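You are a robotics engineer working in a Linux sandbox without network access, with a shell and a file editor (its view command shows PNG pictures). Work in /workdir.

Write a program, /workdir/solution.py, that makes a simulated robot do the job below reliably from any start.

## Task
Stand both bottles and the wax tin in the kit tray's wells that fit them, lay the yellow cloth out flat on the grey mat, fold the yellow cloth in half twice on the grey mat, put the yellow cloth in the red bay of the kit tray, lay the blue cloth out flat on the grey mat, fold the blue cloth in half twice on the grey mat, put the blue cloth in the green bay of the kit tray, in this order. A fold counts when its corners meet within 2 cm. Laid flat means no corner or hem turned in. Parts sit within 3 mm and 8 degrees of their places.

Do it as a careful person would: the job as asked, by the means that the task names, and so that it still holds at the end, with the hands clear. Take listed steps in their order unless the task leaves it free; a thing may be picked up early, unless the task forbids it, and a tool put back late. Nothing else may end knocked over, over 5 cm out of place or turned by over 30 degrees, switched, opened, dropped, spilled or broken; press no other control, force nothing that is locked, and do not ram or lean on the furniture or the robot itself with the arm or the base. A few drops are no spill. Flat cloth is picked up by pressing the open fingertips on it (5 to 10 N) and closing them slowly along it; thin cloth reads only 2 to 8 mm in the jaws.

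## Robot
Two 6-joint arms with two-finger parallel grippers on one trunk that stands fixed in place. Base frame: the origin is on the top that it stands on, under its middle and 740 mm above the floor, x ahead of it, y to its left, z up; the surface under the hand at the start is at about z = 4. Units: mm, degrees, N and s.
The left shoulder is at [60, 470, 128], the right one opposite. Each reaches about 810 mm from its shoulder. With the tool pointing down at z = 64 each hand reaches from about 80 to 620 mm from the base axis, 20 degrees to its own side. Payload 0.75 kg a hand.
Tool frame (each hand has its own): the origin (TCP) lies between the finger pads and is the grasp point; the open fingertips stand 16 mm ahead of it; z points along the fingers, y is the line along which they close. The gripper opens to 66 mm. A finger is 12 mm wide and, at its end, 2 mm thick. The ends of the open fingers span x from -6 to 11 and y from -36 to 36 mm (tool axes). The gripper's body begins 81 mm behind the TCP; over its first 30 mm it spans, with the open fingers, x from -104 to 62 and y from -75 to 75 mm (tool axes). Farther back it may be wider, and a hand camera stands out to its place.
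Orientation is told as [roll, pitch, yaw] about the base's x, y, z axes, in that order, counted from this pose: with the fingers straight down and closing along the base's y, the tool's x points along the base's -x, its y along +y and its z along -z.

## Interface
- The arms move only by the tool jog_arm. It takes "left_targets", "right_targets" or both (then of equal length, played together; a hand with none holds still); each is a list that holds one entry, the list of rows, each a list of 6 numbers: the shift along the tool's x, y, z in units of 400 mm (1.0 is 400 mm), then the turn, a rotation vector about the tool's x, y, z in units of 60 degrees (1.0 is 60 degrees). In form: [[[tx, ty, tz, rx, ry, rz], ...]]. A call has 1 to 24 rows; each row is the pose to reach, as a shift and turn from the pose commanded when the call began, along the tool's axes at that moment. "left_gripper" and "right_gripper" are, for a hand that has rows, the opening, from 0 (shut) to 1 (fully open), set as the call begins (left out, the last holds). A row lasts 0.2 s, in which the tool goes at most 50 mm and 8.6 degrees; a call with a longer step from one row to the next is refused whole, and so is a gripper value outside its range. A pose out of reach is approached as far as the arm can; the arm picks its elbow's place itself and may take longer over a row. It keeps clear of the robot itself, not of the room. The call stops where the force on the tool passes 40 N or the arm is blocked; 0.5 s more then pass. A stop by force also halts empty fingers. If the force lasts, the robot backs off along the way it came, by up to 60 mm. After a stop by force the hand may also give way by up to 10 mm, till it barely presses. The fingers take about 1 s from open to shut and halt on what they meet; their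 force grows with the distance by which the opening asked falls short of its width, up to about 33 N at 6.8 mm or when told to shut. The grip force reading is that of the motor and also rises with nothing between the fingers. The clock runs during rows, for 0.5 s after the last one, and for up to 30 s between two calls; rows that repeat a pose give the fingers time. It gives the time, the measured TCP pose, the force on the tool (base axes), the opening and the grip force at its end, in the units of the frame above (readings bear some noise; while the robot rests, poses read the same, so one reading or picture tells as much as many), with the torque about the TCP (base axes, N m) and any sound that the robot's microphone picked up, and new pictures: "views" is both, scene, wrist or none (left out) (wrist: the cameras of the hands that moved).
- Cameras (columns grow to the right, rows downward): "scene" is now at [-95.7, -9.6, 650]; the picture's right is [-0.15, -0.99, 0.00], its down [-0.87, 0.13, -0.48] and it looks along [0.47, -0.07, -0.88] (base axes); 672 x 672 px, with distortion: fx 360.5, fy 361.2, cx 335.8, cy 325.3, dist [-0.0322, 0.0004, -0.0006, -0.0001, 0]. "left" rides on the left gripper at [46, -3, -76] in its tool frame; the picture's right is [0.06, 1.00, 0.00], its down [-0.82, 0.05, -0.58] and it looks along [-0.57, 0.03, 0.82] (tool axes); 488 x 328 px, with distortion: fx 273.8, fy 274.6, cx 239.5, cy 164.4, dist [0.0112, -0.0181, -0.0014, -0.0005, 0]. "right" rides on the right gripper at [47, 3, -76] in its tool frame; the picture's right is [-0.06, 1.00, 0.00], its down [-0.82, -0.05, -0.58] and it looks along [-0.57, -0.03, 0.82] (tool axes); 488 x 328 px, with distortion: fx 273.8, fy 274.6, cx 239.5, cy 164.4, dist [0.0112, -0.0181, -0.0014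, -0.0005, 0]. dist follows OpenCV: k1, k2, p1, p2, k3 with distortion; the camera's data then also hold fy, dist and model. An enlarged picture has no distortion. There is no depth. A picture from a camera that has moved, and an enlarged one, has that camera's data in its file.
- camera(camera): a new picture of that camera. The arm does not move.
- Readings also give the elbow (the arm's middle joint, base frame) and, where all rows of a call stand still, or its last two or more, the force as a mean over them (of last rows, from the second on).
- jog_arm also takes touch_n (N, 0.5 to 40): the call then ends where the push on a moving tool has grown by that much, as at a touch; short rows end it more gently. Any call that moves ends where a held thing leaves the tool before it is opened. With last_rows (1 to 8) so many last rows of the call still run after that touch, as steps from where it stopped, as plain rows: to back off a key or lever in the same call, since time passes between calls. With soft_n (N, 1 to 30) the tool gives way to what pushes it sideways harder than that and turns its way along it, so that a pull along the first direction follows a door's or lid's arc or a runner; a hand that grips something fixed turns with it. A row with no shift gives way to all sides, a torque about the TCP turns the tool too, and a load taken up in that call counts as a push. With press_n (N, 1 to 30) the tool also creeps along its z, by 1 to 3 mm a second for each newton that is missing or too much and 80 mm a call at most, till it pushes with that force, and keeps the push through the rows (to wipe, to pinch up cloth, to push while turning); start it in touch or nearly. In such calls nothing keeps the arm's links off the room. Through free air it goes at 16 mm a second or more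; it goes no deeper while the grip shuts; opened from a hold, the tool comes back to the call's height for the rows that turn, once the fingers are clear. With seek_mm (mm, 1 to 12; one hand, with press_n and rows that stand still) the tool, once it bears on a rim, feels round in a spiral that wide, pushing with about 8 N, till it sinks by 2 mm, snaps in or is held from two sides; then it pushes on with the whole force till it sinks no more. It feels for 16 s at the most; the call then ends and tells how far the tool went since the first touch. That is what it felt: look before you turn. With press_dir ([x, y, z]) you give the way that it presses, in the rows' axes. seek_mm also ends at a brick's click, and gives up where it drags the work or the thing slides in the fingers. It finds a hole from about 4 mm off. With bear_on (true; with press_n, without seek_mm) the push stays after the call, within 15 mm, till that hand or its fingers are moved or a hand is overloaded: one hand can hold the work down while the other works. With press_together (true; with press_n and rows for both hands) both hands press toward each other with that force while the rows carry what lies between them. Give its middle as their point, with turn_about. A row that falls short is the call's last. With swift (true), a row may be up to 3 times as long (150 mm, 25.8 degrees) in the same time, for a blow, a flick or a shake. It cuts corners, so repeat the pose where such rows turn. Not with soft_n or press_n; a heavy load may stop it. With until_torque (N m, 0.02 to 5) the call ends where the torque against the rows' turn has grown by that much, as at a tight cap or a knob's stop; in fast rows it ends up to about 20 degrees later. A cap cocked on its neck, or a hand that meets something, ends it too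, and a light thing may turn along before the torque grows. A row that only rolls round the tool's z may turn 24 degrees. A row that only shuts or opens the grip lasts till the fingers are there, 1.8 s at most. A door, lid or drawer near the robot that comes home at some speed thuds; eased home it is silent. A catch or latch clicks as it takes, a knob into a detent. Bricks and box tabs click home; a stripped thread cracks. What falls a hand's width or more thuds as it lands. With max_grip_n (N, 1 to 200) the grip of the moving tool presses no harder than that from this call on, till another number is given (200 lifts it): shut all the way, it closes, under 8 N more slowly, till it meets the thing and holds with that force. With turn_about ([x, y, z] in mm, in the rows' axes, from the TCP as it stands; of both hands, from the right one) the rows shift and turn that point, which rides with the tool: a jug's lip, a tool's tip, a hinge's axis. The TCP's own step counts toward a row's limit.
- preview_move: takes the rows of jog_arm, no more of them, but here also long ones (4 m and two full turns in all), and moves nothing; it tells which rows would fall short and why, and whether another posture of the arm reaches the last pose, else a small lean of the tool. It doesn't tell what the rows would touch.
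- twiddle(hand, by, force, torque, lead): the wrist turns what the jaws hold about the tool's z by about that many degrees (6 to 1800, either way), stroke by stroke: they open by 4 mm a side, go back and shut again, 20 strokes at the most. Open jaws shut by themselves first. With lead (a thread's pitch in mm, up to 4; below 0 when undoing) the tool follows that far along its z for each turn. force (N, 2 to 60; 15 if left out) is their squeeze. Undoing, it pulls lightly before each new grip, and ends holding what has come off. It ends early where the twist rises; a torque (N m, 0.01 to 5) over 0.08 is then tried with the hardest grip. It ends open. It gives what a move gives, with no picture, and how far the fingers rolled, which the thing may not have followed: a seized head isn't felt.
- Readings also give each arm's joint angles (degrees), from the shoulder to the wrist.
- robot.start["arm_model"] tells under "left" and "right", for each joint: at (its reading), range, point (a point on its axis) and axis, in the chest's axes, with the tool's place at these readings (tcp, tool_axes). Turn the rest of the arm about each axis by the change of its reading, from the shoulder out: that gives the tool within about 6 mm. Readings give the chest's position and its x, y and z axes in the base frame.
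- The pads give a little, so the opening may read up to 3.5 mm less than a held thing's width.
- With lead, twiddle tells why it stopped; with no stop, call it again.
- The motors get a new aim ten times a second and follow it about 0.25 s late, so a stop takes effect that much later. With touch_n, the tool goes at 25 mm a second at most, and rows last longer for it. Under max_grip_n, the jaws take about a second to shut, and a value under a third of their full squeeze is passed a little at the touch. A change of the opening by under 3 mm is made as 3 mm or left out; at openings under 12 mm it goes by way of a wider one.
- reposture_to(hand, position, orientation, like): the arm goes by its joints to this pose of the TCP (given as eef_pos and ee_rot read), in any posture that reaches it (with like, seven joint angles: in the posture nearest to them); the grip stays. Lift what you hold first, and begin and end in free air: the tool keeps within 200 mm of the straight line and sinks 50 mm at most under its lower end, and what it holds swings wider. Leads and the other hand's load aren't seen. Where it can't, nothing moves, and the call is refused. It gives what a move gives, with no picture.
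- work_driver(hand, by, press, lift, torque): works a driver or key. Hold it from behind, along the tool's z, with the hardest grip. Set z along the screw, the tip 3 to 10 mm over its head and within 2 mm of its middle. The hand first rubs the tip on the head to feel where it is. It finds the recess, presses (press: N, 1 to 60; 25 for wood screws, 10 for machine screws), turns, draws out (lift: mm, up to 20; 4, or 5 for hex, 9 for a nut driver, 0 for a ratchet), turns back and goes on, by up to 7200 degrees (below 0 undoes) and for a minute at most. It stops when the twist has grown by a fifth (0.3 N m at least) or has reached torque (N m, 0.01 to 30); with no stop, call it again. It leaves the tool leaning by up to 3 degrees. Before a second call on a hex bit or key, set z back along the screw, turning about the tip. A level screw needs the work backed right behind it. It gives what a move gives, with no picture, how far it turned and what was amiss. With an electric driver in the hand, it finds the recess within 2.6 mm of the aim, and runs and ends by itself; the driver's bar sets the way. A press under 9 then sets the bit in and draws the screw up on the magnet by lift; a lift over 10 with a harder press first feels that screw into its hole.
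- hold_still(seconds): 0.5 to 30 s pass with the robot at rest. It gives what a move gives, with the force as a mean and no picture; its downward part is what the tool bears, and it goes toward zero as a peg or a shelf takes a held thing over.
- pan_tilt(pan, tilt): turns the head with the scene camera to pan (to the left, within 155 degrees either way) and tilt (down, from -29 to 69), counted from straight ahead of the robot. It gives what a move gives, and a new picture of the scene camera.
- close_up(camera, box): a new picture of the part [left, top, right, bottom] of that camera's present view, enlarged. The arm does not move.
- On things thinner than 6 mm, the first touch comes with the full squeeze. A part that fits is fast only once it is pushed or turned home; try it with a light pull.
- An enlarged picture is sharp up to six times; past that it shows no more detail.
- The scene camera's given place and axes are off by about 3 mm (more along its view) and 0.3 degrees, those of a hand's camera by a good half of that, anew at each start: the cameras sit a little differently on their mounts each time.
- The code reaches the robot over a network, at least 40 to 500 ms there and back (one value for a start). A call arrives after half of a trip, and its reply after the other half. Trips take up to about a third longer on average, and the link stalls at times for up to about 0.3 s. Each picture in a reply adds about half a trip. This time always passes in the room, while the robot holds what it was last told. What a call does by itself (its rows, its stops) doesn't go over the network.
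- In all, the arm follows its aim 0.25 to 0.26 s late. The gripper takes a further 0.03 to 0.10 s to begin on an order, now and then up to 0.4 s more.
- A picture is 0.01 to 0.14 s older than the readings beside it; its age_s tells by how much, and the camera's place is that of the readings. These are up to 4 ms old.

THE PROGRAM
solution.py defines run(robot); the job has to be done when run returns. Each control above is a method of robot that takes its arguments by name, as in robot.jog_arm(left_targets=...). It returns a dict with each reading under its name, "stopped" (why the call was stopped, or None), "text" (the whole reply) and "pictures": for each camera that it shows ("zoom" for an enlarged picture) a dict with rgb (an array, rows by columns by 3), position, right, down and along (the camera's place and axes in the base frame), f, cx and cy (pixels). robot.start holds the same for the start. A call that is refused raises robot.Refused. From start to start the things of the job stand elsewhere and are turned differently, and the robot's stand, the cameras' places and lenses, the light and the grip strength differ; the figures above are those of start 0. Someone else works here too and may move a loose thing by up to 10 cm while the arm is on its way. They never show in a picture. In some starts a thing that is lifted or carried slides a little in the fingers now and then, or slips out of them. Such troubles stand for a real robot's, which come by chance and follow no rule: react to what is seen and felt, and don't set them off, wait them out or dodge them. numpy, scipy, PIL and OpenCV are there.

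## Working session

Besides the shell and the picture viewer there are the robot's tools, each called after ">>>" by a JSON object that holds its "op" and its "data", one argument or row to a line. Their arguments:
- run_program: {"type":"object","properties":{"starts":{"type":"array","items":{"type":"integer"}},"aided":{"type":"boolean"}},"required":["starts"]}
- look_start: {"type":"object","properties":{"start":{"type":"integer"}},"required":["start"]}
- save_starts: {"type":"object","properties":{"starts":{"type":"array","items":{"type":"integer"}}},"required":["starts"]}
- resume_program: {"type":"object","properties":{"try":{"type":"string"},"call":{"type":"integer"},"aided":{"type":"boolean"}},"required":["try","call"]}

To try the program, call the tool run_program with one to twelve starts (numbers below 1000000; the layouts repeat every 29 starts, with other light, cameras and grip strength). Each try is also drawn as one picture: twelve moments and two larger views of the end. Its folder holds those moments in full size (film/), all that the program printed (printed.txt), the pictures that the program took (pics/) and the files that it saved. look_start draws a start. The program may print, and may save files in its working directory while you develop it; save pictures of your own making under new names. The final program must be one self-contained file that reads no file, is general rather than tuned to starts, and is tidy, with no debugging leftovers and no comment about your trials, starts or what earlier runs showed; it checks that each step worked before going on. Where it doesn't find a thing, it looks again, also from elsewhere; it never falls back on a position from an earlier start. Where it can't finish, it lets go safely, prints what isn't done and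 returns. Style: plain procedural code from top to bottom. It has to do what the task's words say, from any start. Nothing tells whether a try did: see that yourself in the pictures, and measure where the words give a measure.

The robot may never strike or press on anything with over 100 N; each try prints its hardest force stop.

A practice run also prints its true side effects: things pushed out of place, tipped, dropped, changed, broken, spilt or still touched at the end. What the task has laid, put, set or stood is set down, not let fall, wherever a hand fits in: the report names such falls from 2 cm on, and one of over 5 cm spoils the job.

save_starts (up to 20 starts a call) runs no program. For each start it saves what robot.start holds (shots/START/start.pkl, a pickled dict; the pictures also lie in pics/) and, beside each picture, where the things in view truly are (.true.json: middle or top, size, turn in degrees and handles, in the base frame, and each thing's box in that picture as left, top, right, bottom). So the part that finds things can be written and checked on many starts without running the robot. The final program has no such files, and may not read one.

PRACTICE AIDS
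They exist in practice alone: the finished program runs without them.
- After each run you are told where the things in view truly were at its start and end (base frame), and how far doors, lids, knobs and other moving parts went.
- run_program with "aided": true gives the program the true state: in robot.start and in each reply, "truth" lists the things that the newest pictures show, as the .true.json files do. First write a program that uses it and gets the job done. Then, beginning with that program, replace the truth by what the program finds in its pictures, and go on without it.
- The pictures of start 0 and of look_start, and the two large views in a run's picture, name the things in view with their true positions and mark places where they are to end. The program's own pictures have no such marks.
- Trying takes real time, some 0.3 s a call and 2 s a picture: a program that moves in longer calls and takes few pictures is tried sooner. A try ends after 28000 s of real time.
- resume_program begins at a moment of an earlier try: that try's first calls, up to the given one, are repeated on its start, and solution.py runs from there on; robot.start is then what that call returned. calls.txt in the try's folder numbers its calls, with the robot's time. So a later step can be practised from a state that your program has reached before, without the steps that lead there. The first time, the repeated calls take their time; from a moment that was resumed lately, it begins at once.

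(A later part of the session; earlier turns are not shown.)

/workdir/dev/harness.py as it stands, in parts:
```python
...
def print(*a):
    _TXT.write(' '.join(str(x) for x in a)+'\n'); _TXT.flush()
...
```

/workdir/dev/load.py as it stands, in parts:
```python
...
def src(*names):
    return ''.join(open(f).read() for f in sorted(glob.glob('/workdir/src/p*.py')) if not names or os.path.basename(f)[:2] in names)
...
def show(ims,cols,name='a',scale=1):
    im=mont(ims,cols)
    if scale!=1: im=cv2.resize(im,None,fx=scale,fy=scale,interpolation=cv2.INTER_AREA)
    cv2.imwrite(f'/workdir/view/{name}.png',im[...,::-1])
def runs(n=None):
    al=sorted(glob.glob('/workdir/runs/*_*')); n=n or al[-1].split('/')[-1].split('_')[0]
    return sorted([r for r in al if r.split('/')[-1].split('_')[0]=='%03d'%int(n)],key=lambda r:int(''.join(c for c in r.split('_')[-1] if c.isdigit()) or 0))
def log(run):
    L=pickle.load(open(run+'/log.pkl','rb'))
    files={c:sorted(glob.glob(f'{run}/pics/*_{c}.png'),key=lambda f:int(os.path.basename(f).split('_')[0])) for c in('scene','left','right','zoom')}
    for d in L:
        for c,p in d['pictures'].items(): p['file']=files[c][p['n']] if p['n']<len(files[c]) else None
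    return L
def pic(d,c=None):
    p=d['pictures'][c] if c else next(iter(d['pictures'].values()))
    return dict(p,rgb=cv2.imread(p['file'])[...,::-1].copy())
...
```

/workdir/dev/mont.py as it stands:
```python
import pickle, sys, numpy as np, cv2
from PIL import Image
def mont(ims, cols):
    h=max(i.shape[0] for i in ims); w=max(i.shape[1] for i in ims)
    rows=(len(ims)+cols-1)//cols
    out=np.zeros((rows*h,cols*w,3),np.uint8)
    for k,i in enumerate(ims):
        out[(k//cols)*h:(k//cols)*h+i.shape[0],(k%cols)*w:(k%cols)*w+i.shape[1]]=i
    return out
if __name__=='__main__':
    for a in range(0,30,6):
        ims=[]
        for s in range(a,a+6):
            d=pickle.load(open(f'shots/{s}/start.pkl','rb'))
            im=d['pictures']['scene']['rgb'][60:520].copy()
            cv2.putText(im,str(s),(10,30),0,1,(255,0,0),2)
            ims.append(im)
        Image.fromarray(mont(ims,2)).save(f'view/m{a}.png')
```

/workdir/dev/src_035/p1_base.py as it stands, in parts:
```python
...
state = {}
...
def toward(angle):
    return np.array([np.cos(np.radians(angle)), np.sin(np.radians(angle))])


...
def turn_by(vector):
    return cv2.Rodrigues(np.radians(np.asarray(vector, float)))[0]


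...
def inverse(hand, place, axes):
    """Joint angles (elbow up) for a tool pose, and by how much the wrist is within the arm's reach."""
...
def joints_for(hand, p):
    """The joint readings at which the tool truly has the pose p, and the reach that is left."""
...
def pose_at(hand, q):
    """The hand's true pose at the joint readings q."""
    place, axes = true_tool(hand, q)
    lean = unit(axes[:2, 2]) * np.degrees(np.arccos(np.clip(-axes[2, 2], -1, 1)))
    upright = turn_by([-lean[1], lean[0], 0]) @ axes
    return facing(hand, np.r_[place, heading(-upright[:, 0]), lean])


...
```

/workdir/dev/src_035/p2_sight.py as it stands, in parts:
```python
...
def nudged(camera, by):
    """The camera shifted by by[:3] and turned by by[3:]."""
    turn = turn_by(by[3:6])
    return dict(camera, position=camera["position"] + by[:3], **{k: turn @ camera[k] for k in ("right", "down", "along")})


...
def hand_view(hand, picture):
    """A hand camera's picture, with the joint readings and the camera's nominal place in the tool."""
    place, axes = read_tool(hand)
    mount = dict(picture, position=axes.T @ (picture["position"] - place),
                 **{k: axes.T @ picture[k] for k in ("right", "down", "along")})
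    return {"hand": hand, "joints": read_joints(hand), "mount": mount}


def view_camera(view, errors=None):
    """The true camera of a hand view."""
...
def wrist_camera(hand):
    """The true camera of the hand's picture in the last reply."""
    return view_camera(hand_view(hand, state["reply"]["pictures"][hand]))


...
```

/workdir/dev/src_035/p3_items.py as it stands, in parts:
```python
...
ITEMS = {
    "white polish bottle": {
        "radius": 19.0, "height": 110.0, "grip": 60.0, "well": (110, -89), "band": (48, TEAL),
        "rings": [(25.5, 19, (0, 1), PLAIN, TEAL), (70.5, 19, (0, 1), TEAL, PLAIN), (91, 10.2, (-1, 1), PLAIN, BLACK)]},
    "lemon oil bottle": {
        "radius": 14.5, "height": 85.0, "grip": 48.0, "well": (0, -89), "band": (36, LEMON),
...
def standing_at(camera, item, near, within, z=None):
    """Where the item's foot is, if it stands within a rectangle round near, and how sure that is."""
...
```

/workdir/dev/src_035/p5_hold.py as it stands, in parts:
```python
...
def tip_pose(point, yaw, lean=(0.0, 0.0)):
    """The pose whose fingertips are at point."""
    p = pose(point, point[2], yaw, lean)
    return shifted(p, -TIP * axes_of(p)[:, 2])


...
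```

```bash
cd /workdir && cat > /tmp/t2.py <<'EOF'
import sys; sys.path.insert(0,'/workdir/dev')
from load import *
exec(src())
for rn in (34,35):
  for r in runs(rn):
    L=log(r)
    for i,d in enumerate(L):
        if d['what']=='jog_arm' and 'fold_flat' in d['stack'] and 'carry' in d['stack'] and len(d['args']['left_targets'][0])>=17 and i+1<len(L) and ('let_go' in L[i+1]['stack'] or 'set_down' in L[i+1]['stack']):
            st=pickle.loads(L[i+1]['state'])
            print(r[-11:],st['mat'][:2].round(),'BAD' if 'let_go' in L[i+1]['stack'] else 'ok ',d['left_joint angles'],d['right_joint angles'],d['stopped'])
print(L[0]['arm_model']['left']['range'],L[0]['arm_model']['right']['range'])
EOF
python3 /tmp/t2.py; diff dev/src_034/p1_base.py src/p1_base.py; diff dev/src_034/p7_fold.py src/p7_fold.py | grep -n "end = np.array\|downs"; diff dev/src_033/p7_fold.py src/p7_fold.py | grep  "end = np.array\|downs\|tilt"
```

```text
034_start70 [390.  -7.] ok  [69.7, 21.8, 0.0, 100.2, -16.6, 54.0, 158.9] [67.7, 9.8, 0.0, 120.3, -24.8, 45.6, 158.5] None
034_start71 [398.  -8.] ok  [72.1, 19.9, 0.0, 104.2, -22.3, 51.5, 163.9] [66.2, 11.9, 0.0, 115.8, -22.0, 50.2, 162.2] None
034_start71 [398.  -8.] ok  [72.0, 20.2, 0.0, 103.9, -22.2, 51.4, 162.4] [66.2, 11.5, 0.0, 116.3, -21.7, 50.0, 162.3] None
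034_start71 [398.  -8.] ok  [72.1, 19.8, 0.0, 104.3, -22.3, 51.5, 164.3] [66.2, 11.6, 0.0, 116.3, -22.0, 50.1, 161.9] None
034_start72 [395.  -9.] ok  [71.4, 21.3, 0.0, 101.6, -21.5, 53.9, 161.7] [68.8, 11.4, 0.0, 116.4, -27.3, 49.3, 159.1] None
034_start72 [395.  -9.] ok  [71.3, 21.4, 0.0, 101.6, -21.3, 53.8, 161.3] [68.6, 11.7, 0.0, 116.3, -27.5, 49.1, 159.2] None
034_start72 [395.  -9.] ok  [71.4, 21.6, 0.0, 101.2, -21.5, 54.0, 160.4] [69.0, 11.5, 0.0, 116.1, -26.8, 49.6, 159.9] None
034_start73 [395. -14.] ok  [74.3, 21.7, 0.0, 102.1, -29.7, 53.4, 163.8] [67.6, 10.8, 0.0, 117.7, -24.3, 46.4, 162.7] None
034_start73 [395. -14.] ok  [74.6, 22.4, 0.0, 101.5, -30.0, 53.5, 164.7] [68.2, 11.2, 0.0, 117.5, -24.1, 47.0, 162.9] None
034_start74 [390. -14.] ok  [72.6, 21.2, 0.0, 103.0, -25.0, 53.1, 163.1] [66.8, 12.3, 0.0, 115.9, -25.9, 50.5, 161.8] None
034_start74 [390. -14.] ok  [71.0, 21.6, 0.0, 101.4, -20.8, 53.8, 161.0] [67.0, 12.3, 0.0, 115.9, -25.6, 50.8, 159.8] None
034_start74 [390. -14.] ok  [70.5, 21.0, 0.0, 102.0, -20.6, 53.2, 159.4] [66.7, 12.0, 0.0, 116.1, -25.8, 50.3, 161.6] None
034_start75 [395. -14.] ok  [69.9, 20.9, 0.0, 102.1, -16.9, 53.5, 162.2] [68.2, 9.9, 0.0, 119.6, -25.5, 46.4, 160.5] None
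034_start75 [395. -14.] ok  [72.0, 20.7, 0.0, 103.8, -22.3, 52.3, 164.0] [66.3, 10.4, 0.0, 117.8, -20.2, 47.7, 158.8] None
034_start75 [395. -14.] ok  [70.2, 20.8, 0.0, 102.0, -17.0, 53.8, 163.8] [68.0, 10.0, 0.0, 119.8, -25.4, 46.2, 159.7] None
034_start76 [347. -62.] ok  [73.9, 25.5, 0.0, 92.9, -16.4, 62.0, 159.9] [69.8, 3.5, 0.0, 126.9, -19.9, 46.3, 161.8] None
034_start76 [347. -62.] ok  [73.9, 25.7, 0.0, 92.8, -16.4, 61.7, 159.6] [69.9, 3.1, 0.0, 127.1, -19.6, 46.5, 161.1] None
034_start77 [394. -10.] ok  [72.5, 21.2, 0.0, 101.5, -22.0, 53.5, 161.4] [67.3, 11.1, 0.0, 116.8, -22.0, 48.9, 158.9] None
034_start77 [394. -10.] ok  [72.5, 21.2, 0.0, 101.8, -22.7, 53.3, 160.8] [67.4, 11.1, 0.0, 116.6, -22.0, 49.1, 159.8] None
034_start77 [394. -10.] ok  [73.9, 21.0, 0.0, 103.3, -27.2, 52.2, 163.0] [67.4, 11.6, 0.0, 116.7, -22.4, 48.4, 162.9] None
034_start78 [393. -14.] ok  [70.5, 21.5, 0.0, 101.3, -19.7, 54.2, 162.6] [68.1, 9.6, 0.0, 120.0, -25.1, 46.3, 162.7] None
034_start79 [398. -12.] ok  [69.7, 21.6, 0.0, 99.7, -15.7, 55.3, 159.5] [67.5, 9.7, 0.0, 120.0, -23.5, 46.3, 162.8] None
034_start79 [398. -12.] ok  [69.5, 21.9, 0.0, 99.4, -15.7, 55.3, 160.2] [67.7, 9.8, 0.0, 119.8, -23.5, 46.4, 162.0] None
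034_start79 [398. -12.] ok  [72.0, 21.2, 0.0, 101.6, -22.3, 53.6, 164.7] [65.4, 10.2, 0.0, 118.3, -17.9, 47.1, 157.9] None
034_start80 [344. -63.] ok  [77.1, 24.3, 0.0, 96.7, -21.5, 55.8, 164.4] [71.0, 4.3, 0.0, 126.4, -25.3, 45.5, 163.2] None
034_start80 [344. -63.] ok  [77.0, 23.8, 0.0, 97.1, -21.1, 55.8, 164.1] [71.4, 4.0, 0.0, 126.6, -25.4, 45.6, 163.1] None
034_start81 [395. -10.] ok  [70.4, 21.3, 0.0, 102.1, -22.7, 55.0, 162.8] [69.3, 11.4, 0.0, 116.9, -27.0, 47.8, 162.5] None
035_start82 [338. -62.] BAD [72.4, 25.9, 0.0, 92.3, -15.8, 59.5, 162.3] [69.1, 1.1, 0.0, 130.8, -31.1, 39.4, 174.9] None
035_start82 [338. -62.] BAD [72.4, 25.8, 0.0, 92.2, -15.7, 59.9, 161.6] [68.9, 2.0, 0.0, 129.5, -31.1, 39.9, 175.3] None
035_start83 [399. -13.] ok  [71.9, 20.5, 0.0, 102.8, -23.9, 55.2, 163.2] [67.4, 10.9, 0.0, 117.3, -22.4, 47.9, 162.2] None
035_start83 [399. -13.] ok  [71.7, 20.6, 0.0, 103.3, -24.1, 54.6, 163.4] [67.3, 10.9, 0.0, 117.3, -22.2, 47.8, 161.5] None
035_start84 [396.  -9.] ok  [68.6, 22.1, 0.0, 99.0, -14.3, 56.4, 158.7] [68.2, 10.2, 0.0, 118.1, -20.7, 45.6, 158.6] None
035_start85 [397. -58.] ok  [74.0, 27.0, 0.0, 93.3, -25.1, 57.4, 160.5] [63.9, 4.8, 0.0, 125.5, -19.9, 44.3, 156.9] None
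035_start85 [397. -58.] ok  [74.0, 26.9, 0.0, 93.2, -24.9, 57.8, 163.6] [66.3, 4.6, 0.0, 127.0, -25.9, 43.5, 160.2] None
035_start86 [394.  -9.] ok  [68.5, 22.2, 0.0, 98.4, -15.6, 57.0, 158.5] [65.5, 10.0, 0.0, 118.1, -18.7, 48.2, 159.8] None
035_start86 [394.  -9.] ok  [71.3, 21.8, 0.0, 101.1, -22.5, 54.8, 163.5] [65.4, 10.2, 0.0, 117.5, -18.2, 48.8, 161.0] None
035_start87 [347. -11.] BAD [72.8, 19.4, 0.0, 102.7, -16.3, 53.8, 160.7] [74.6, 6.4, 0.0, 123.6, -36.0, 41.9, 175.2] None
035_start87 [347. -11.] BAD [72.8, 19.9, 0.0, 102.0, -15.6, 54.2, 161.8] [74.9, 6.2, 0.0, 124.9, -37.5, 41.0, 175.4] None
035_start87 [347. -11.] BAD [73.4, 19.7, 0.0, 102.5, -16.6, 53.8, 162.0] [75.0, 6.3, 0.0, 124.3, -36.9, 41.3, 175.5] None
035_start87 [347. -11.] BAD [72.8, 19.1, 0.0, 102.8, -15.3, 54.2, 160.9] [75.3, 6.1, 0.0, 124.3, -37.4, 41.5, 175.5] None
035_start88 [395. -11.] ok  [70.2, 20.1, 0.0, 102.7, -16.8, 52.5, 162.9] [67.2, 10.3, 0.0, 117.7, -21.9, 47.7, 157.8] None
035_start88 [395. -11.] ok  [70.4, 20.8, 0.0, 101.7, -16.4, 53.3, 161.0] [67.2, 10.7, 0.0, 117.3, -21.8, 47.7, 159.8] None
035_start89 [394. -11.] ok  [70.5, 21.2, 0.0, 100.5, -20.0, 56.1, 161.9] [68.2, 10.5, 0.0, 117.6, -23.7, 46.3, 157.5] None
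035_start89 [394. -11.] ok  [70.8, 21.9, 0.0, 100.4, -20.5, 55.5, 164.2] [70.5, 10.9, 0.0, 118.9, -29.7, 45.3, 162.5] None
035_start90 [399. -59.] ok  [70.9, 26.0, 0.0, 94.5, -19.6, 58.9, 161.4] [65.0, 6.0, 0.0, 124.8, -24.4, 45.1, 161.2] None
035_start90 [399. -59.] ok  [71.4, 26.4, 0.0, 94.0, -19.7, 59.0, 162.5] [65.2, 6.2, 0.0, 124.6, -24.9, 45.3, 161.9] None
035_start91 [394.  -6.] ok  [70.7, 20.4, 0.0, 102.6, -18.2, 52.4, 162.9] [66.9, 11.3, 0.0, 116.5, -22.7, 49.2, 162.2] None
035_start92 [297. -13.] BAD [75.6, 20.0, 0.0, 102.2, -25.0, 55.7, 161.6] [72.8, 5.5, 0.0, 125.4, -32.3, 41.3, 175.4] None
035_start92 [297. -13.] BAD [75.8, 20.0, 0.0, 102.9, -25.2, 55.0, 162.4] [73.0, 5.4, 0.0, 125.4, -32.5, 41.1, 175.1] None
035_start92 [297. -13.] BAD [75.5, 20.7, 0.0, 101.5, -24.8, 55.6, 160.2] [72.6, 5.7, 0.0, 124.3, -31.0, 41.9, 175.1] None
035_start93 [394. -11.] ok  [71.6, 22.1, 0.0, 100.7, -21.8, 54.6, 163.2] [68.5, 10.4, 0.0, 119.4, -28.7, 47.6, 160.9] None
035_start93 [394. -11.] ok  [71.7, 22.2, 0.0, 100.4, -21.5, 54.8, 161.4] [68.7, 11.3, 0.0, 118.2, -28.3, 47.8, 162.4] None
[[-175.0, 175.0], [-104.0, 70.0], [0.0, 0.0], [2.0, 178.0], [-175.0, 175.0], [-105.0, 126.0], [-175.0, 175.0]] [[-175.0, 175.0], [-104.0, 70.0], [0.0, 0.0], [2.0, 178.0], [-175.0, 175.0], [-105.0, 126.0], [-175.0, 175.0]]
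```

```bash
cd /workdir && cat > /tmp/t3.py <<'EOF'
import sys; sys.path.insert(0,'/workdir/dev')
from load import *
exec(src())
for r in [r for r in runs(35) if r[-2:] in('87','82','92')]:
    L=log(r)
    for i,d in enumerate(L):
        if d['what']=='jog_arm' and 'fold_flat' in d['stack'] and 'carry' in d['stack'] and len(d['args']['left_targets'][0])>=17 and i+1<len(L) and ('let_go' in L[i+1]['stack']):
            st=pickle.loads(d['state']); state.update(st); state['reply']=d
            for h in ('right',):
                p,a=st['command'][h]
                for row in np.array(d['args'][h+'_targets'][0])[-8:]:
                    q=inverse(h,p+a@row[:3]*400,a@turn_by(row[3:]*60))[0]; print(h,q.round(1),pose_at(h,q).round(1))
            end=np.array([max(state["mat"][0] - 138, 225), max(state["mat"][1] - 26, -70)])
            for lean in (0,3,6,9,12,15):
                print(lean,[ (share,joints_for('right',tip_pose([end[0],end[1]-113,13],-77.5,lean*toward(60)+share*np.array([25,0])))[0][3:].round().tolist()) for share in (1,.85,.7,.5,.25)])
            break
EOF
python3 /tmp/t3.py
```

```text
right [ 53.2   5.4 112.   -5.2  56.8 145.4] [ 291.3 -184.3   84.   -85.9    8.     0. ]
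right [ 55.7   4.5 115.2  -8.3  53.6 148.7] [ 281.5 -184.3   76.3  -84.7   10.5   -0. ]
right [ 58.4   3.8 118.2 -11.8  50.8 152.5] [ 271.7 -184.3   68.6  -83.4   13.     0. ]
right [ 61.1   3.4 121.  -15.7  48.3 157. ] [ 261.9 -184.3   60.9  -82.2   15.5   -0. ]
right [ 64.1   3.3 123.6 -20.   46.2 162. ] [ 252.1 -184.3   53.2  -80.9   18.    -0. ]
right [ 67.5   1.6 128.2 -26.6  41.8 170. ] [ 240.4 -185.    48.4  -79.8   21.8    2.6]
right [  71.3    0.4  132.5  -34.9   38.5 -179.8] [ 228.8 -185.6   43.6  -78.6   25.7    5.2]
right [  75.5   -0.1  136.4  -44.8   36.6 -167.8] [ 217.1 -186.3   38.8  -77.4   29.5    7.8]
0 [(1, [-34.0, 43.0, 181.0]), (0.85, [-28.0, 42.0, 173.0]), (0.7, [-22.0, 43.0, 166.0]), (0.5, [-14.0, 44.0, 157.0]), (0.25, [-5.0, 46.0, 147.0])]
3 [(1, [-38.0, 40.0, -175.0]), (0.85, [-31.0, 39.0, 177.0]), (0.7, [-24.0, 39.0, 169.0]), (0.5, [-16.0, 40.0, 159.0]), (0.25, [-6.0, 43.0, 148.0])]
6 [(1, [-42.0, 37.0, -170.0]), (0.85, [-35.0, 36.0, 182.0]), (0.7, [-28.0, 36.0, 173.0]), (0.5, [-18.0, 37.0, 162.0]), (0.25, [-7.0, 39.0, 149.0])]
9 [(1, [-47.0, 35.0, -164.0]), (0.85, [-40.0, 33.0, -173.0]), (0.7, [-32.0, 33.0, 177.0]), (0.5, [-21.0, 33.0, 165.0]), (0.25, [-8.0, 35.0, 150.0])]
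12 [(1, [-54.0, 33.0, -158.0]), (0.85, [-46.0, 31.0, -167.0]), (0.7, [-37.0, 30.0, -177.0]), (0.5, [-24.0, 29.0, 169.0]), (0.25, [-9.0, 31.0, 152.0])]
15 [(1, [-61.0, 31.0, -150.0]), (0.85, [-53.0, 29.0, -159.0]), (0.7, [-43.0, 27.0, -170.0]), (0.5, [-29.0, 26.0, 174.0]), (0.25, [-11.0, 27.0, 154.0])]
right [ 59.7   9.9 106.2 -11.2  58.8 147.7] [ 291.3 -150.7   84.   -87.2    8.     0. ]
right [ 62.1   9.1 109.3 -14.3  55.8 150.7] [ 281.5 -150.7   76.3  -86.    10.5    0. ]
right [ 64.7   8.6 112.1 -17.7  53.1 154.3] [ 271.7 -150.7   68.6  -84.7   13.    -0. ]
right [ 67.3   8.3 114.7 -21.4  50.8 158.4] [ 261.9 -150.7   60.9  -83.5   15.5   -0. ]
right [ 70.1   8.3 117.  -25.4  48.9 162.9] [ 252.1 -150.7   53.2  -82.2   18.     0. ]
right [ 73.4   6.3 122.3 -32.3  43.4 171.2] [ 240.3 -151.7   48.3  -81.1   22.2    3.6]
right [  77.1    4.9  127.2  -41.5   39.1 -178. ] [ 228.6 -152.6   43.4  -79.9   26.3    7.1]
right [  81.2    4.3  131.7  -52.7   36.6 -164.7] [ 216.9 -153.5   38.5  -78.7   30.5   10.7]
0 [(1, [-38.0, 46.0, 178.0]), (0.85, [-32.0, 45.0, 171.0]), (0.7, [-27.0, 46.0, 165.0]), (0.5, [-19.0, 47.0, 157.0]), (0.25, [-11.0, 49.0, 148.0])]
3 [(1, [-41.0, 43.0, -178.0]), (0.85, [-35.0, 42.0, 175.0]), (0.7, [-29.0, 42.0, 168.0]), (0.5, [-21.0, 43.0, 159.0]), (0.25, [-12.0, 45.0, 149.0])]
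6 [(1, [-45.0, 40.0, -174.0]), (0.85, [-39.0, 39.0, -181.0]), (0.7, [-32.0, 39.0, 172.0]), (0.5, [-24.0, 39.0, 162.0]), (0.25, [-13.0, 41.0, 150.0])]
9 [(1, [-50.0, 38.0, -168.0]), (0.85, [-44.0, 36.0, -176.0]), (0.7, [-36.0, 36.0, 176.0]), (0.5, [-26.0, 35.0, 165.0]), (0.25, [-15.0, 37.0, 152.0])]
12 [(1, [-56.0, 36.0, -162.0]), (0.85, [-49.0, 34.0, -170.0]), (0.7, [-41.0, 32.0, -179.0]), (0.5, [-30.0, 32.0, 169.0]), (0.25, [-17.0, 33.0, 154.0])]
15 [(1, [-62.0, 34.0, -155.0]), (0.85, [-55.0, 31.0, -163.0]), (0.7, [-47.0, 30.0, -173.0]), (0.5, [-35.0, 28.0, 174.0]), (0.25, [-19.0, 29.0, 157.0])]
right [ 57.6   9.1 107.2  -6.7  58.7 147. ] [ 291.3 -153.1   84.   -87.3    8.     0. ]
right [ 60.1   8.3 110.3  -9.8  55.7 150.1] [ 281.5 -153.1   76.3  -86.    10.5   -0. ]
right [ 62.6   7.8 113.1 -13.2  53.  153.7] [ 271.7 -153.1   68.6  -84.8   13.    -0. ]
right [ 65.3   7.5 115.7 -16.9  50.7 157.8] [ 261.9 -153.1   60.9  -83.5   15.5    0. ]
right [ 68.    7.5 118.1 -20.9  48.8 162.3] [ 252.1 -153.1   53.2  -82.3   18.    -0. ]
right [ 71.4   5.4 123.5 -27.9  43.3 170.6] [ 240.3 -154.    48.3  -81.1   22.2    3.5]
right [  75.1    4.   128.4  -37.1   39.  -178.5] [ 228.6 -154.9   43.4  -79.9   26.4    7.1]
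right [  79.2    3.4  132.9  -48.4   36.5 -165.1] [ 216.9 -155.9   38.5  -78.8   30.5   10.6]
0 [(1, [-33.0, 46.0, 177.0]), (0.85, [-28.0, 45.0, 171.0]), (0.7, [-22.0, 46.0, 165.0]), (0.5, [-15.0, 46.0, 156.0]), (0.25, [-6.0, 49.0, 147.0])]
3 [(1, [-37.0, 43.0, -179.0]), (0.85, [-31.0, 42.0, 174.0]), (0.7, [-25.0, 42.0, 168.0]), (0.5, [-17.0, 43.0, 159.0]), (0.25, [-7.0, 45.0, 148.0])]
6 [(1, [-41.0, 40.0, -174.0]), (0.85, [-35.0, 39.0, -181.0]), (0.7, [-28.0, 39.0, 171.0]), (0.5, [-19.0, 39.0, 161.0]), (0.25, [-9.0, 41.0, 150.0])]
9 [(1, [-46.0, 38.0, -169.0]), (0.85, [-39.0, 36.0, -176.0]), (0.7, [-32.0, 35.0, 175.0]), (0.5, [-22.0, 35.0, 164.0]), (0.25, [-10.0, 37.0, 151.0])]
12 [(1, [-51.0, 35.0, -162.0]), (0.85, [-44.0, 34.0, -171.0]), (0.7, [-37.0, 32.0, -179.0]), (0.5, [-26.0, 32.0, 168.0]), (0.25, [-12.0, 33.0, 153.0])]
15 [(1, [-58.0, 34.0, -155.0]), (0.85, [-51.0, 31.0, -164.0]), (0.7, [-42.0, 29.0, -173.0]), (0.5, [-30.0, 28.0, 173.0]), (0.25, [-14.0, 29.0, 156.0])]
```

```bash
cd /workdir && for s in 83 86 88 93; do echo == $s; grep -h "smooth_corner\|TAMP\|OWN bay" runs/035_start$s/log.txt | grep -v travel | sed 's/.*smooth_corner>//; s/ t=[0-9.]* w=[0-9]*//' | cut -c1-130 | head -44; done
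```

```text
== 83
   OWN bay [[281, -238, 26], [274, -260, 6], [267, -254, 20], [272, -239, 15]] t=500 [23, 31]
   OWN bay [[451, -234, 29], [470, -244, 6], [448, -240, 6], [447, -242, 24]] t=1054 [23, 31]
   TAMP 11
descend>move  |r n2 [ 494.1 -268.8   58.4   48.3    0.7    0.3] F[2.0, 0.8, 4.1] g15.6/0.0
descend>move  |r n2 [ 489.1 -271.    39.3   48.3    0.3    0.1] F[1.7, 0.7, 3.9] g15.6/0.0
descend>move  |r n1 [ 488.2 -271.    32.    48.3   -0.2   -0.2] F[1.0, -1.4, 4.6] g15.6/0.1
glide>move  |r n2 [ 478.2 -261.7   26.3   48.2   -0.7   -0.6] F[9.1, 4.4, -0.4] g15.6/0.1
glide>move  |r n2 [ 469.1 -254.1   28.5   48.1   -0.4   -0.2] F[12.6, 6.3, -2.8] g15.6/0.0
glide>move  |r n2 [ 461.2 -245.3   32.5   48.     0.1   -0. ] F[12.2, 7.1, -2.4] g15.6/0.1
press>stay  |r n6 [ 464.6 -243.2   25.5   47.9    1.7    0.9] F[2.7, 0.5, 8.3] g15.6/0.5
rise>move  |r n4 [ 459.7 -246.    75.4   47.9   -0.3   -0.2] F[0.4, 0.8, -5.5] g15.6/0.1
   OWN bay [[435, -229, 19], [460, -239, 6], [435, -232, 7], [434, -232, 16]] t=1070 [27, 30]
   TAMP 11
descend>move  |r n2 [ 476.1 -261.8   55.6   52.     0.8    0.4] F[1.2, 0.4, 3.5] g15.6/0.1
descend>move  |r n2 [ 470.2 -264.8   39.4   52.     0.1   -0. ] F[0.5, 0.3, 3.3] g15.6/0.1
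descend>move  |r n1 [ 469.7 -265.3   30.    51.5   -0.2   -0.2] F[0.9, 1.1, 3.6] g15.6/0.0
glide>move  |r n2 [ 460.8 -259.2   26.    51.6   -0.9   -0.5] F[10.7, 4.5, -2.6] g15.6/0.0
glide>move  |r n2 [ 448.7 -248.8   31.    52.    -0.4   -0.3] F[11.3, 6.8, -4.5] g15.6/0.1
glide>move  |r n2 [ 441.  -242.1   32.4   51.9    0.1    0. ] F[11.5, 7.0, -2.9] g15.6/0.0
press>stay  |r n6 [ 444.4 -239.9   25.1   51.8    1.7    1. ] F[1.2, -0.1, 8.6] g15.6/0.0
rise>move  |r n4 [ 439.5 -242.8   74.8   51.8   -0.3   -0.3] F[-0.2, -0.1, -6.7] g15.6/0.0
   OWN bay [[424, -226, 15], [451, -237, 6], [425, -228, 8], [423, -229, 14]] t=1085 [29, 31]
== 86
   OWN bay [[277, -251, 34], [271, -230, 6], [269, -236, 6], [271, -237, 9]] t=497 [22, 36]
   TAMP 11
descend>move  |r n2 [ 316.9 -267.5   51.4   42.9   -0.2    0.4] F[1.3, 0.5, 3.3] g15.9/0.0
descend>move  |r n2 [ 316.1 -267.8   39.6   43.    -0.1   -0.3] F[0.4, 1.0, 4.5] g15.9/0.1
descend>move  |r n1 [ 316.1 -267.5   32.    43.     0.2   -0.1] F[0.7, 0.9, 3.7] g15.9/0.0
glide>move  |r n2 [ 307.6 -259.9   31.1   43.2   -0.1   -0.3] F[2.5, 1.9, 1.3] g15.9/0.0
glide>move  |r n2 [ 299.1 -250.3   31.2   42.6    0.    -0.3] F[-0.1, -0.2, -2.2] g15.9/0.1
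glide>move  |r n2 [ 290.2 -241.    30.8   42.7   -0.1   -0.2] F[3.0, 3.5, -2.8] g15.9/0.0
press>stay  |r n6 [ 292.9 -236.9   22.8   42.6    0.8    1. ] F[-0.3, -2.4, 20.8] g15.6/0.2
rise>move  |r n4 [ 287.2 -240.4   77.    42.7   -0.8   -0.2] F[0.8, 0.0, -5.5] g15.9/0.2
   OWN bay [[268, -241, 29], [267, -228, 6], [263, -232, 6], [264, -234, 7]] t=511 [13, 26]
   TAMP 11
descend>move  |r n2 [ 304.8 -263.5   50.2   46.5   -0.     0. ] F[1.8, 1.5, 4.0] g15.9/0.1
descend>move  |r n2 [ 304.2 -262.3   38.2   46.     0.1   -0.1] F[1.3, -0.2, 3.7] g15.9/0.0
descend>move  |r n1 [ 303.7 -263.9   31.8   46.2   -0.1    0. ] F[1.2, 1.2, 3.2] g15.9/0.1
glide>move  |r n2 [ 296.8 -257.9   30.9   46.2   -0.2   -0. ] F[3.2, 2.4, 0.5] g15.9/0.1
glide>move  |r n2 [ 285.8 -247.    30.5   46.    -0.2   -0.1] F[3.1, 2.6, -2.4] g15.9/0.1
glide>move  |r n2 [ 276.1 -238.    30.6   45.9   -0.1   -0.4] F[2.1, 2.9, -4.6] g15.9/0.1
press>stay  |r n6 [ 278.3 -234.8   22.8   46.     1.1    0.7] F[-2.4, -2.6, 20.3] g15.9/0.3
rise>move  |r n4 [ 273.  -237.3   77.1   46.2   -0.6   -0.8] F[0.2, 1.5, -6.0] g15.9/0.0
   OWN bay [[261, -232, 22], [265, -229, 6], [261, -233, 6], [262, -235, 7]] t=525 [7, 17]
   OWN bay [[450, -247, 12], [450, -236, 7], [450, -238, 10], [449, -239, 14]] t=807 [11, 12]
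   TAMP 16
descend>move  |r n2 [ 497.7 -267.9   60.9   42.4    0.7    0.5] F[1.3, 0.1, 3.8] g16.3/0.0
descend>move  |r n2 [ 493.4 -269.6   45.6   42.5    0.1    0.1] F[2.2, 0.4, 3.6] g16.3/0.1
descend>move  |r n2 [ 492.6 -270.8   36.7   42.3    0.3   -0.1] F[1.7, 0.1, 4.2] g16.3/0.1
glide>move  |r n2 [ 485.3 -261.8   34.9   42.3   -0.3   -0.1] F[3.2, 1.1, 0.5] g16.3/0.1
glide>move  |r n2 [ 472.3 -251.5   29.8   42.3   -1.3   -0.8] F[13.1, 6.2, -2.7] g16.3/0.0
glide>move  |r n2 [ 468.8 -244.4   36.9   42.     0.     0.1] F[12.5, 6.1, -2.2] g16.3/0.1
press>stay  |r n6 [ 469.9 -241.6   26.9   42.2    1.3    0.9] F[1.0, 1.1, 4.1] g16.3/0.0
rise>move  |r n4 [ 465.6 -242.9   79.    42.    -0.2    0. ] F[1.9, 0.5, -5.0] g16.3/0.0
   OWN bay [[434, -241, 9], [443, -234, 6], [434, -233, 9], [433, -235, 9]] t=822 [11, 12]
   TAMP 16
descend>move  |r n2 [ 479.7 -260.8   59.4   48.7    0.6    0.4] F[0.6, 1.1, 3.4] g16.3/0.0
descend>move  |r n2 [ 475.3 -263.7   45.1   48.8    0.1    0.2] F[1.0, 0.9, 3.5] g16.3/0.2
descend>move  |r n2 [ 475.6 -264.1   37.7   48.5    0.2    0. ] F[1.0, 1.6, 4.2] g16.3/0.1
glide>move  |r n2 [ 467.4 -257.6   35.1   48.6   -0.7   -0.5] F[5.3, 3.1, -1.4] g16.3/0.1
glide>move  |r n2 [ 455.4 -249.2   31.5   48.2   -0.8   -0.4] F[12.2, 5.4, -2.0] g16.3/0.0
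glide>move  |r n2 [ 447.3 -238.2   37.3   48.6   -0.2   -0.1] F[12.0, 6.2, -1.8] g16.3/0.1
press>stay  |r n6 [ 448.9 -235.6   27.    48.6    1.2    0.8] F[0.9, -0.8, 4.1] g16.3/0.1
rise>move  |r n4 [ 444.5 -236.8   79.    48.6   -0.4   -0.2] F[1.1, -0.3, -5.1] g16.3/0.0
   OWN bay [[426, -241, 6], [449, -229, 6], [427, -232, 6], [427, -234, 6]] t=837 [26, 26]
== 88
   OWN bay [[271, -256, 27], [271, -246, 6], [269, -245, 20], [282, -233, 24]] t=576 [25, 26]
   TAMP 11
descend>move  |r n2 [ 314.2 -268.9   53.9   44.8   -0.1   -0.1] F[1.4, 0.8, 3.6] g15.7/0.0
descend>move  |r n2 [ 317.3 -272.6   39.3   44.9   -0.1   -0. ] F[1.7, 1.5, 5.0] g15.7/0.2
descend>move  |r n1 [ 317.5 -271.9   32.7   44.3    0.2    0.2] F[1.4, 1.2, 4.7] g15.7/0.1
glide>move  |r n2 [ 306.  -263.4   30.1   44.3   -0.2   -0.2] F[2.9, 2.7, 2.4] g15.7/0.1
glide>move  |r n2 [ 296.6 -254.6   30.5   44.6   -0.5   -0.4] F[4.6, 3.4, -4.2] g15.7/0.0
glide>move  |r n2 [ 287.5 -245.3   31.3   44.6   -0.2   -0.3] F[8.2, 7.8, -2.3] g15.7/0.1
press>stay  |r n6 [ 290.5 -241.9   23.1   44.4    1.2    1.1] F[0.2, -0.9, 20.5] g15.7/0.1
rise>move  |r n4 [ 286.4 -245.9   77.6   44.4   -0.5   -0.5] F[0.4, -1.0, -6.0] g15.7/0.1
   OWN bay [[262, -252, 13], [266, -246, 6], [263, -245, 12], [272, -232, 19]] t=591 [22, 23]
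   TAMP 11
descend>move  |r n2 [ 301.6 -266.5   53.1   47.9   -0.1   -0.1] F[1.7, 1.0, 3.8] g15.7/0.0
descend>move  |r n2 [ 302.9 -265.5   39.7   47.9   -0.1   -0.1] F[1.0, 0.8, 5.4] g15.7/0.0
descend>move  |r n1 [ 302.8 -266.1   31.6   48.     0.3    0.3] F[1.3, 1.5, 4.6] g15.7/0.0
glide>move  |r n2 [ 294.7 -259.8   30.9   47.5   -0.     0. ] F[1.1, -0.2, 0.8] g15.7/0.0
glide>move  |r n2 [ 283.  -250.1   30.7   47.7   -0.4   -0.4] F[2.7, 1.9, -0.7] g15.7/0.0
glide>move  |r n2 [ 273.7 -240.3   30.5   47.6   -0.1   -0.4] F[5.9, 5.8, -0.7] g15.7/0.0
press>stay  |r n6 [ 276.2 -237.4   23.1   47.4    0.9    0.7] F[-1.0, -1.6, 20.2] g15.7/0.1
rise>move  |r n4 [ 273.1 -240.8   78.    47.9   -0.6   -0.9] F[0.6, 0.4, -6.5] g15.7/0.1
   OWN bay [[260, -254, 13], [264, -248, 6], [262, -246, 12], [269, -233, 18]] t=605 [23, 23]
   OWN bay [[454, -241, 35], [450, -236, 6], [448, -237, 7], [447, -246, 21]] t=884 [10, 30]
   TAMP 16
descend>move  |r n2 [ 502.5 -268.4   63.9   40.3    1.     0.4] F[2.2, 1.4, 4.2] g15.7/0.0
descend>move  |r n3 [ 491.8 -273.5   42.9   40.3   -0.2   -0. ] F[2.5, 1.4, 3.6] g15.7/0.1
descend>move  |r n1 [ 494.1 -272.4   35.2   40.     0.     0. ] F[-0.9, -1.4, 3.5] g15.7/0.1
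glide>move  |r n2 [ 488.4 -265.    33.1   39.8   -0.2   -0.2] F[9.0, 4.3, -0.2] g15.7/0.1
glide>move  |r n2 [ 479.7 -255.5   32.4   40.2   -0.7   -0.3] F[12.6, 5.5, -3.1] g15.7/0.1
glide>move  |r n2 [ 470.2 -244.    36.3   40.2   -0.4   -0.2] F[13.3, 7.3, -2.3] g15.7/0.0
press>stay  |r n6 [ 472.6 -243.    27.4   40.2    1.1    0.5] F[3.0, 1.4, 4.3] g15.7/0.2
rise>move  |r n4 [ 467.8 -245.4   80.4   40.2   -0.7   -0.4] F[0.3, -0.2, -6.5] g15.7/0.1
   OWN bay [[444, -238, 24], [445, -236, 6], [444, -236, 6], [442, -247, 14]] t=899 [11, 18]
   TAMP 16
descend>move  |r n2 [ 495.  -267.5   61.2   43.2    0.5    0.3] F[3.1, 1.5, 4.7] g15.7/0.0
descend>move  |r n2 [ 488.2 -271.6   42.7   43.2    0.4    0.1] F[2.6, -0.3, 3.7] g15.7/0.0
descend>move  |r n1 [ 486.1 -271.3   37.6   43.2    0.     0.1] F[2.2, 1.2, 4.4] g15.7/0.1
glide>move  |r n2 [ 479.8 -263.2   35.4   43.2   -0.2   -0.2] F[4.6, 2.3, 1.0] g15.7/0.0
glide>move  |r n2 [ 469.8 -253.3   31.6   42.8   -0.9   -0.6] F[10.6, 4.7, -0.7] g15.7/0.0
glide>move  |r n2 [ 461.  -244.4   35.1   43.2   -0.5   -0.1] F[12.3, 6.9, -2.8] g15.7/0.0
press>stay  |r n6 [ 463.7 -243.2   25.4   43.2    0.8    0.7] F[2.4, 1.1, 4.5] g15.7/0.0
rise>move  |r n4 [ 459.6 -244.5   77.1   43.1   -0.9   -0.2] F[0.2, -0.3, -6.6] g15.7/0.1
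   OWN bay [[439, -240, 18], [442, -237, 6], [441, -237, 6], [438, -247, 11]] t=915 [11, 13]
== 93
   OWN bay [[268, -238, 21], [277, -262, 8], [263, -245, 24], [269, -243, 20]] t=476 [26, 29]
   OWN bay [[454, -242, 17], [442, -245, 6], [448, -251, 9], [444, -237, 14]] t=758 [15, 17]
   TAMP 16
descend>move  |r n2 [ 493.  -275.    61.4   44.5    1.     0.1] F[2.1, 0.7, 2.8] g16.2/0.1
descend>move  |r n2 [ 489.  -276.2   44.    44.2    0.    -0.2] F[1.7, 0.8, 4.1] g16.2/0.0
descend>move  |r n1 [ 488.4 -276.5   36.9   44.1    0.    -0.2] F[1.6, 1.2, 4.0] g16.2/0.0
glide>move  |r n2 [ 476.6 -268.6   28.7   44.3   -1.1   -0.2] F[12.6, 5.7, -2.4] g16.2/0.0
glide>move  |r n2 [ 470.7 -256.9   36.    44.3   -0.2    0.1] F[12.1, 6.7, -3.0] g16.2/0.1
glide>move  |r n2 [ 462.3 -249.1   37.1   44.1    0.    -0.1] F[12.0, 7.8, -2.6] g16.2/0.1
press>stay  |r n6 [ 464.4 -247.9   27.6   44.1    1.5    0.6] F[1.6, 0.4, 4.2] g16.2/0.0
rise>move  |r n4 [ 461.4 -249.8   81.6   44.2   -0.3   -0.3] F[1.9, 1.7, -6.3] g16.2/0.0
   OWN bay [[448, -236, 14], [437, -241, 6], [439, -243, 7], [441, -232, 10]] t=773 [12, 14]
   TAMP 16
descend>move  |r n2 [ 482.3 -269.1   61.4   46.8    0.6    0.3] F[1.2, 1.5, 3.7] g16.2/0.1
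descend>move  |r n2 [ 476.7 -271.8   44.3   46.8    0.2    0.1] F[1.4, 0.0, 3.5] g16.2/0.1
descend>move  |r n1 [ 477.5 -271.4   37.1   46.8    0.2    0.1] F[2.2, 0.8, 3.4] g16.2/0.1
glide>move  |r n2 [ 468.1 -265.5   32.3   46.7   -0.6   -0.5] F[3.6, 1.9, -1.5] g16.2/0.0
glide>move  |r n2 [ 458.2 -255.3   32.5   46.8   -1.    -0.4] F[12.2, 6.2, -2.7] g16.2/0.0
glide>move  |r n2 [ 450.1 -243.2   37.4   46.4    0.1   -0.1] F[12.2, 6.9, -2.7] g16.2/0.1
press>stay  |r n6 [ 452.  -242.2   26.6   46.4    1.4    0.6] F[1.4, 1.0, 4.1] g16.2/0.1
rise>move  |r n4 [ 447.2 -244.9   81.7   46.3   -0.2   -0.4] F[0.8, 0.3, -5.6] g16.2/0.0
   OWN bay [[445, -238, 13], [435, -243, 6], [436, -243, 7], [438, -234, 10]] t=789 [11, 13]
```

```bash
cd /workdir && cat > /tmp/t4.py <<'EOF'
import sys; sys.path.insert(0,'/workdir/dev')
from load import *
exec(src())
r=[r for r in runs(35) if r[-2:]=='90'][0]; L=log(r)
ims=[]
for i in (89,98,77,78,92):
    d=L[i]; state.update(pickle.loads(d['state'])); state['reply']=[x for x in L[:i+1] if x['what']=='jog_arm'][-1]
    p=pic(d)
    if d['what']=='close_up':
        cam=nudged(p,state['scene_errors']) if 'scene_errors' in state else p
    else: cam=wrist_camera('right') if 0 else view_camera(hand_view('right',p))
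    print(i,standing_at(cam,ITEMS['wax tin'],(380,-510),(350,210)),standing_at(cam,ITEMS['wax tin'],(578,-596),20))
    ims.append(cv2.resize(p['rgb'],(500,400)))
print(state.keys())
show(ims,3)
EOF
python3 /tmp/t4.py; grep -n "def scene_zoom" -A22 src/p2_sight.py
```

```text
89 (array([ 488.12, -444.69,   23.  ]), np.float64(0.46192678106799534)) (array([ 578.  , -588.81,    0.  ]), np.float64(0.4548541631878753))
98 (array([ 488.12, -444.69,   23.  ]), np.float64(0.4664731663392792)) (array([ 578.  , -588.81,    0.  ]), np.float64(0.45464684946178857))
77 (array([ 590.  , -594.69,    0.  ]), np.float64(0.7640007768510784)) (array([ 589.88, -594.75,    0.  ]), np.float64(0.766708174656714))
78 (array([ 589.69, -594.69,    0.  ]), np.float64(0.7764650652537622)) (array([ 589.88, -594.75,    0.  ]), np.float64(0.7909685262490345))
92 (array([ 506.88, -460.31,   23.  ]), np.float64(0.26811886216906533)) (array([ 583.31, -595.06,    0.  ]), np.float64(0.23305826288229553))
dict_keys(['command', 'aim', 'arm', 'k', 'scene error', 'mat', 'tray', 'head', 'shift', 'reply'])
58:def scene_zoom(points, margin=12):
59-    """An enlarged scene picture that shows all these points."""
60-    pixels = project(state["scene"], points).reshape(-1, 2)
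61-    size = min(max(np.ptp(pixels, axis=0).max() + 2 * margin, 112), 660)
62-    corner = np.clip((pixels.min(0) + pixels.max(0) - size) / 2, 0, 671 - size)
63-    box = [int(v) for v in np.r_[corner, corner + size]]
64-    return nudged(state["robot"].close_up(camera="scene", box=box)["pictures"]["zoom"], state["scene error"])
65-
66-
67-def hand_view(hand, picture):
68-    """A hand camera's picture, with the joint readings and the camera's nominal place in the tool."""
69-    place, axes = read_tool(hand)
70-    mount = dict(picture, position=axes.T @ (picture["position"] - place),
71-                 **{k: axes.T @ picture[k] for k in ("right", "down", "along")})
72-    return {"hand": hand, "joints": read_joints(hand), "mount": mount}
73-
74-
75-def view_camera(view, errors=None):
76-    """The true camera of a hand view."""
77-    errors = state["arm"][view["hand"]]["errors"] if errors is None else errors
78-    place, axes = true_tool(view["hand"], view["joints"], errors)
79-    mount = nudged(view["mount"], errors[11:17])
80-    return dict(mount, position=place + axes @ mount["position"],
```

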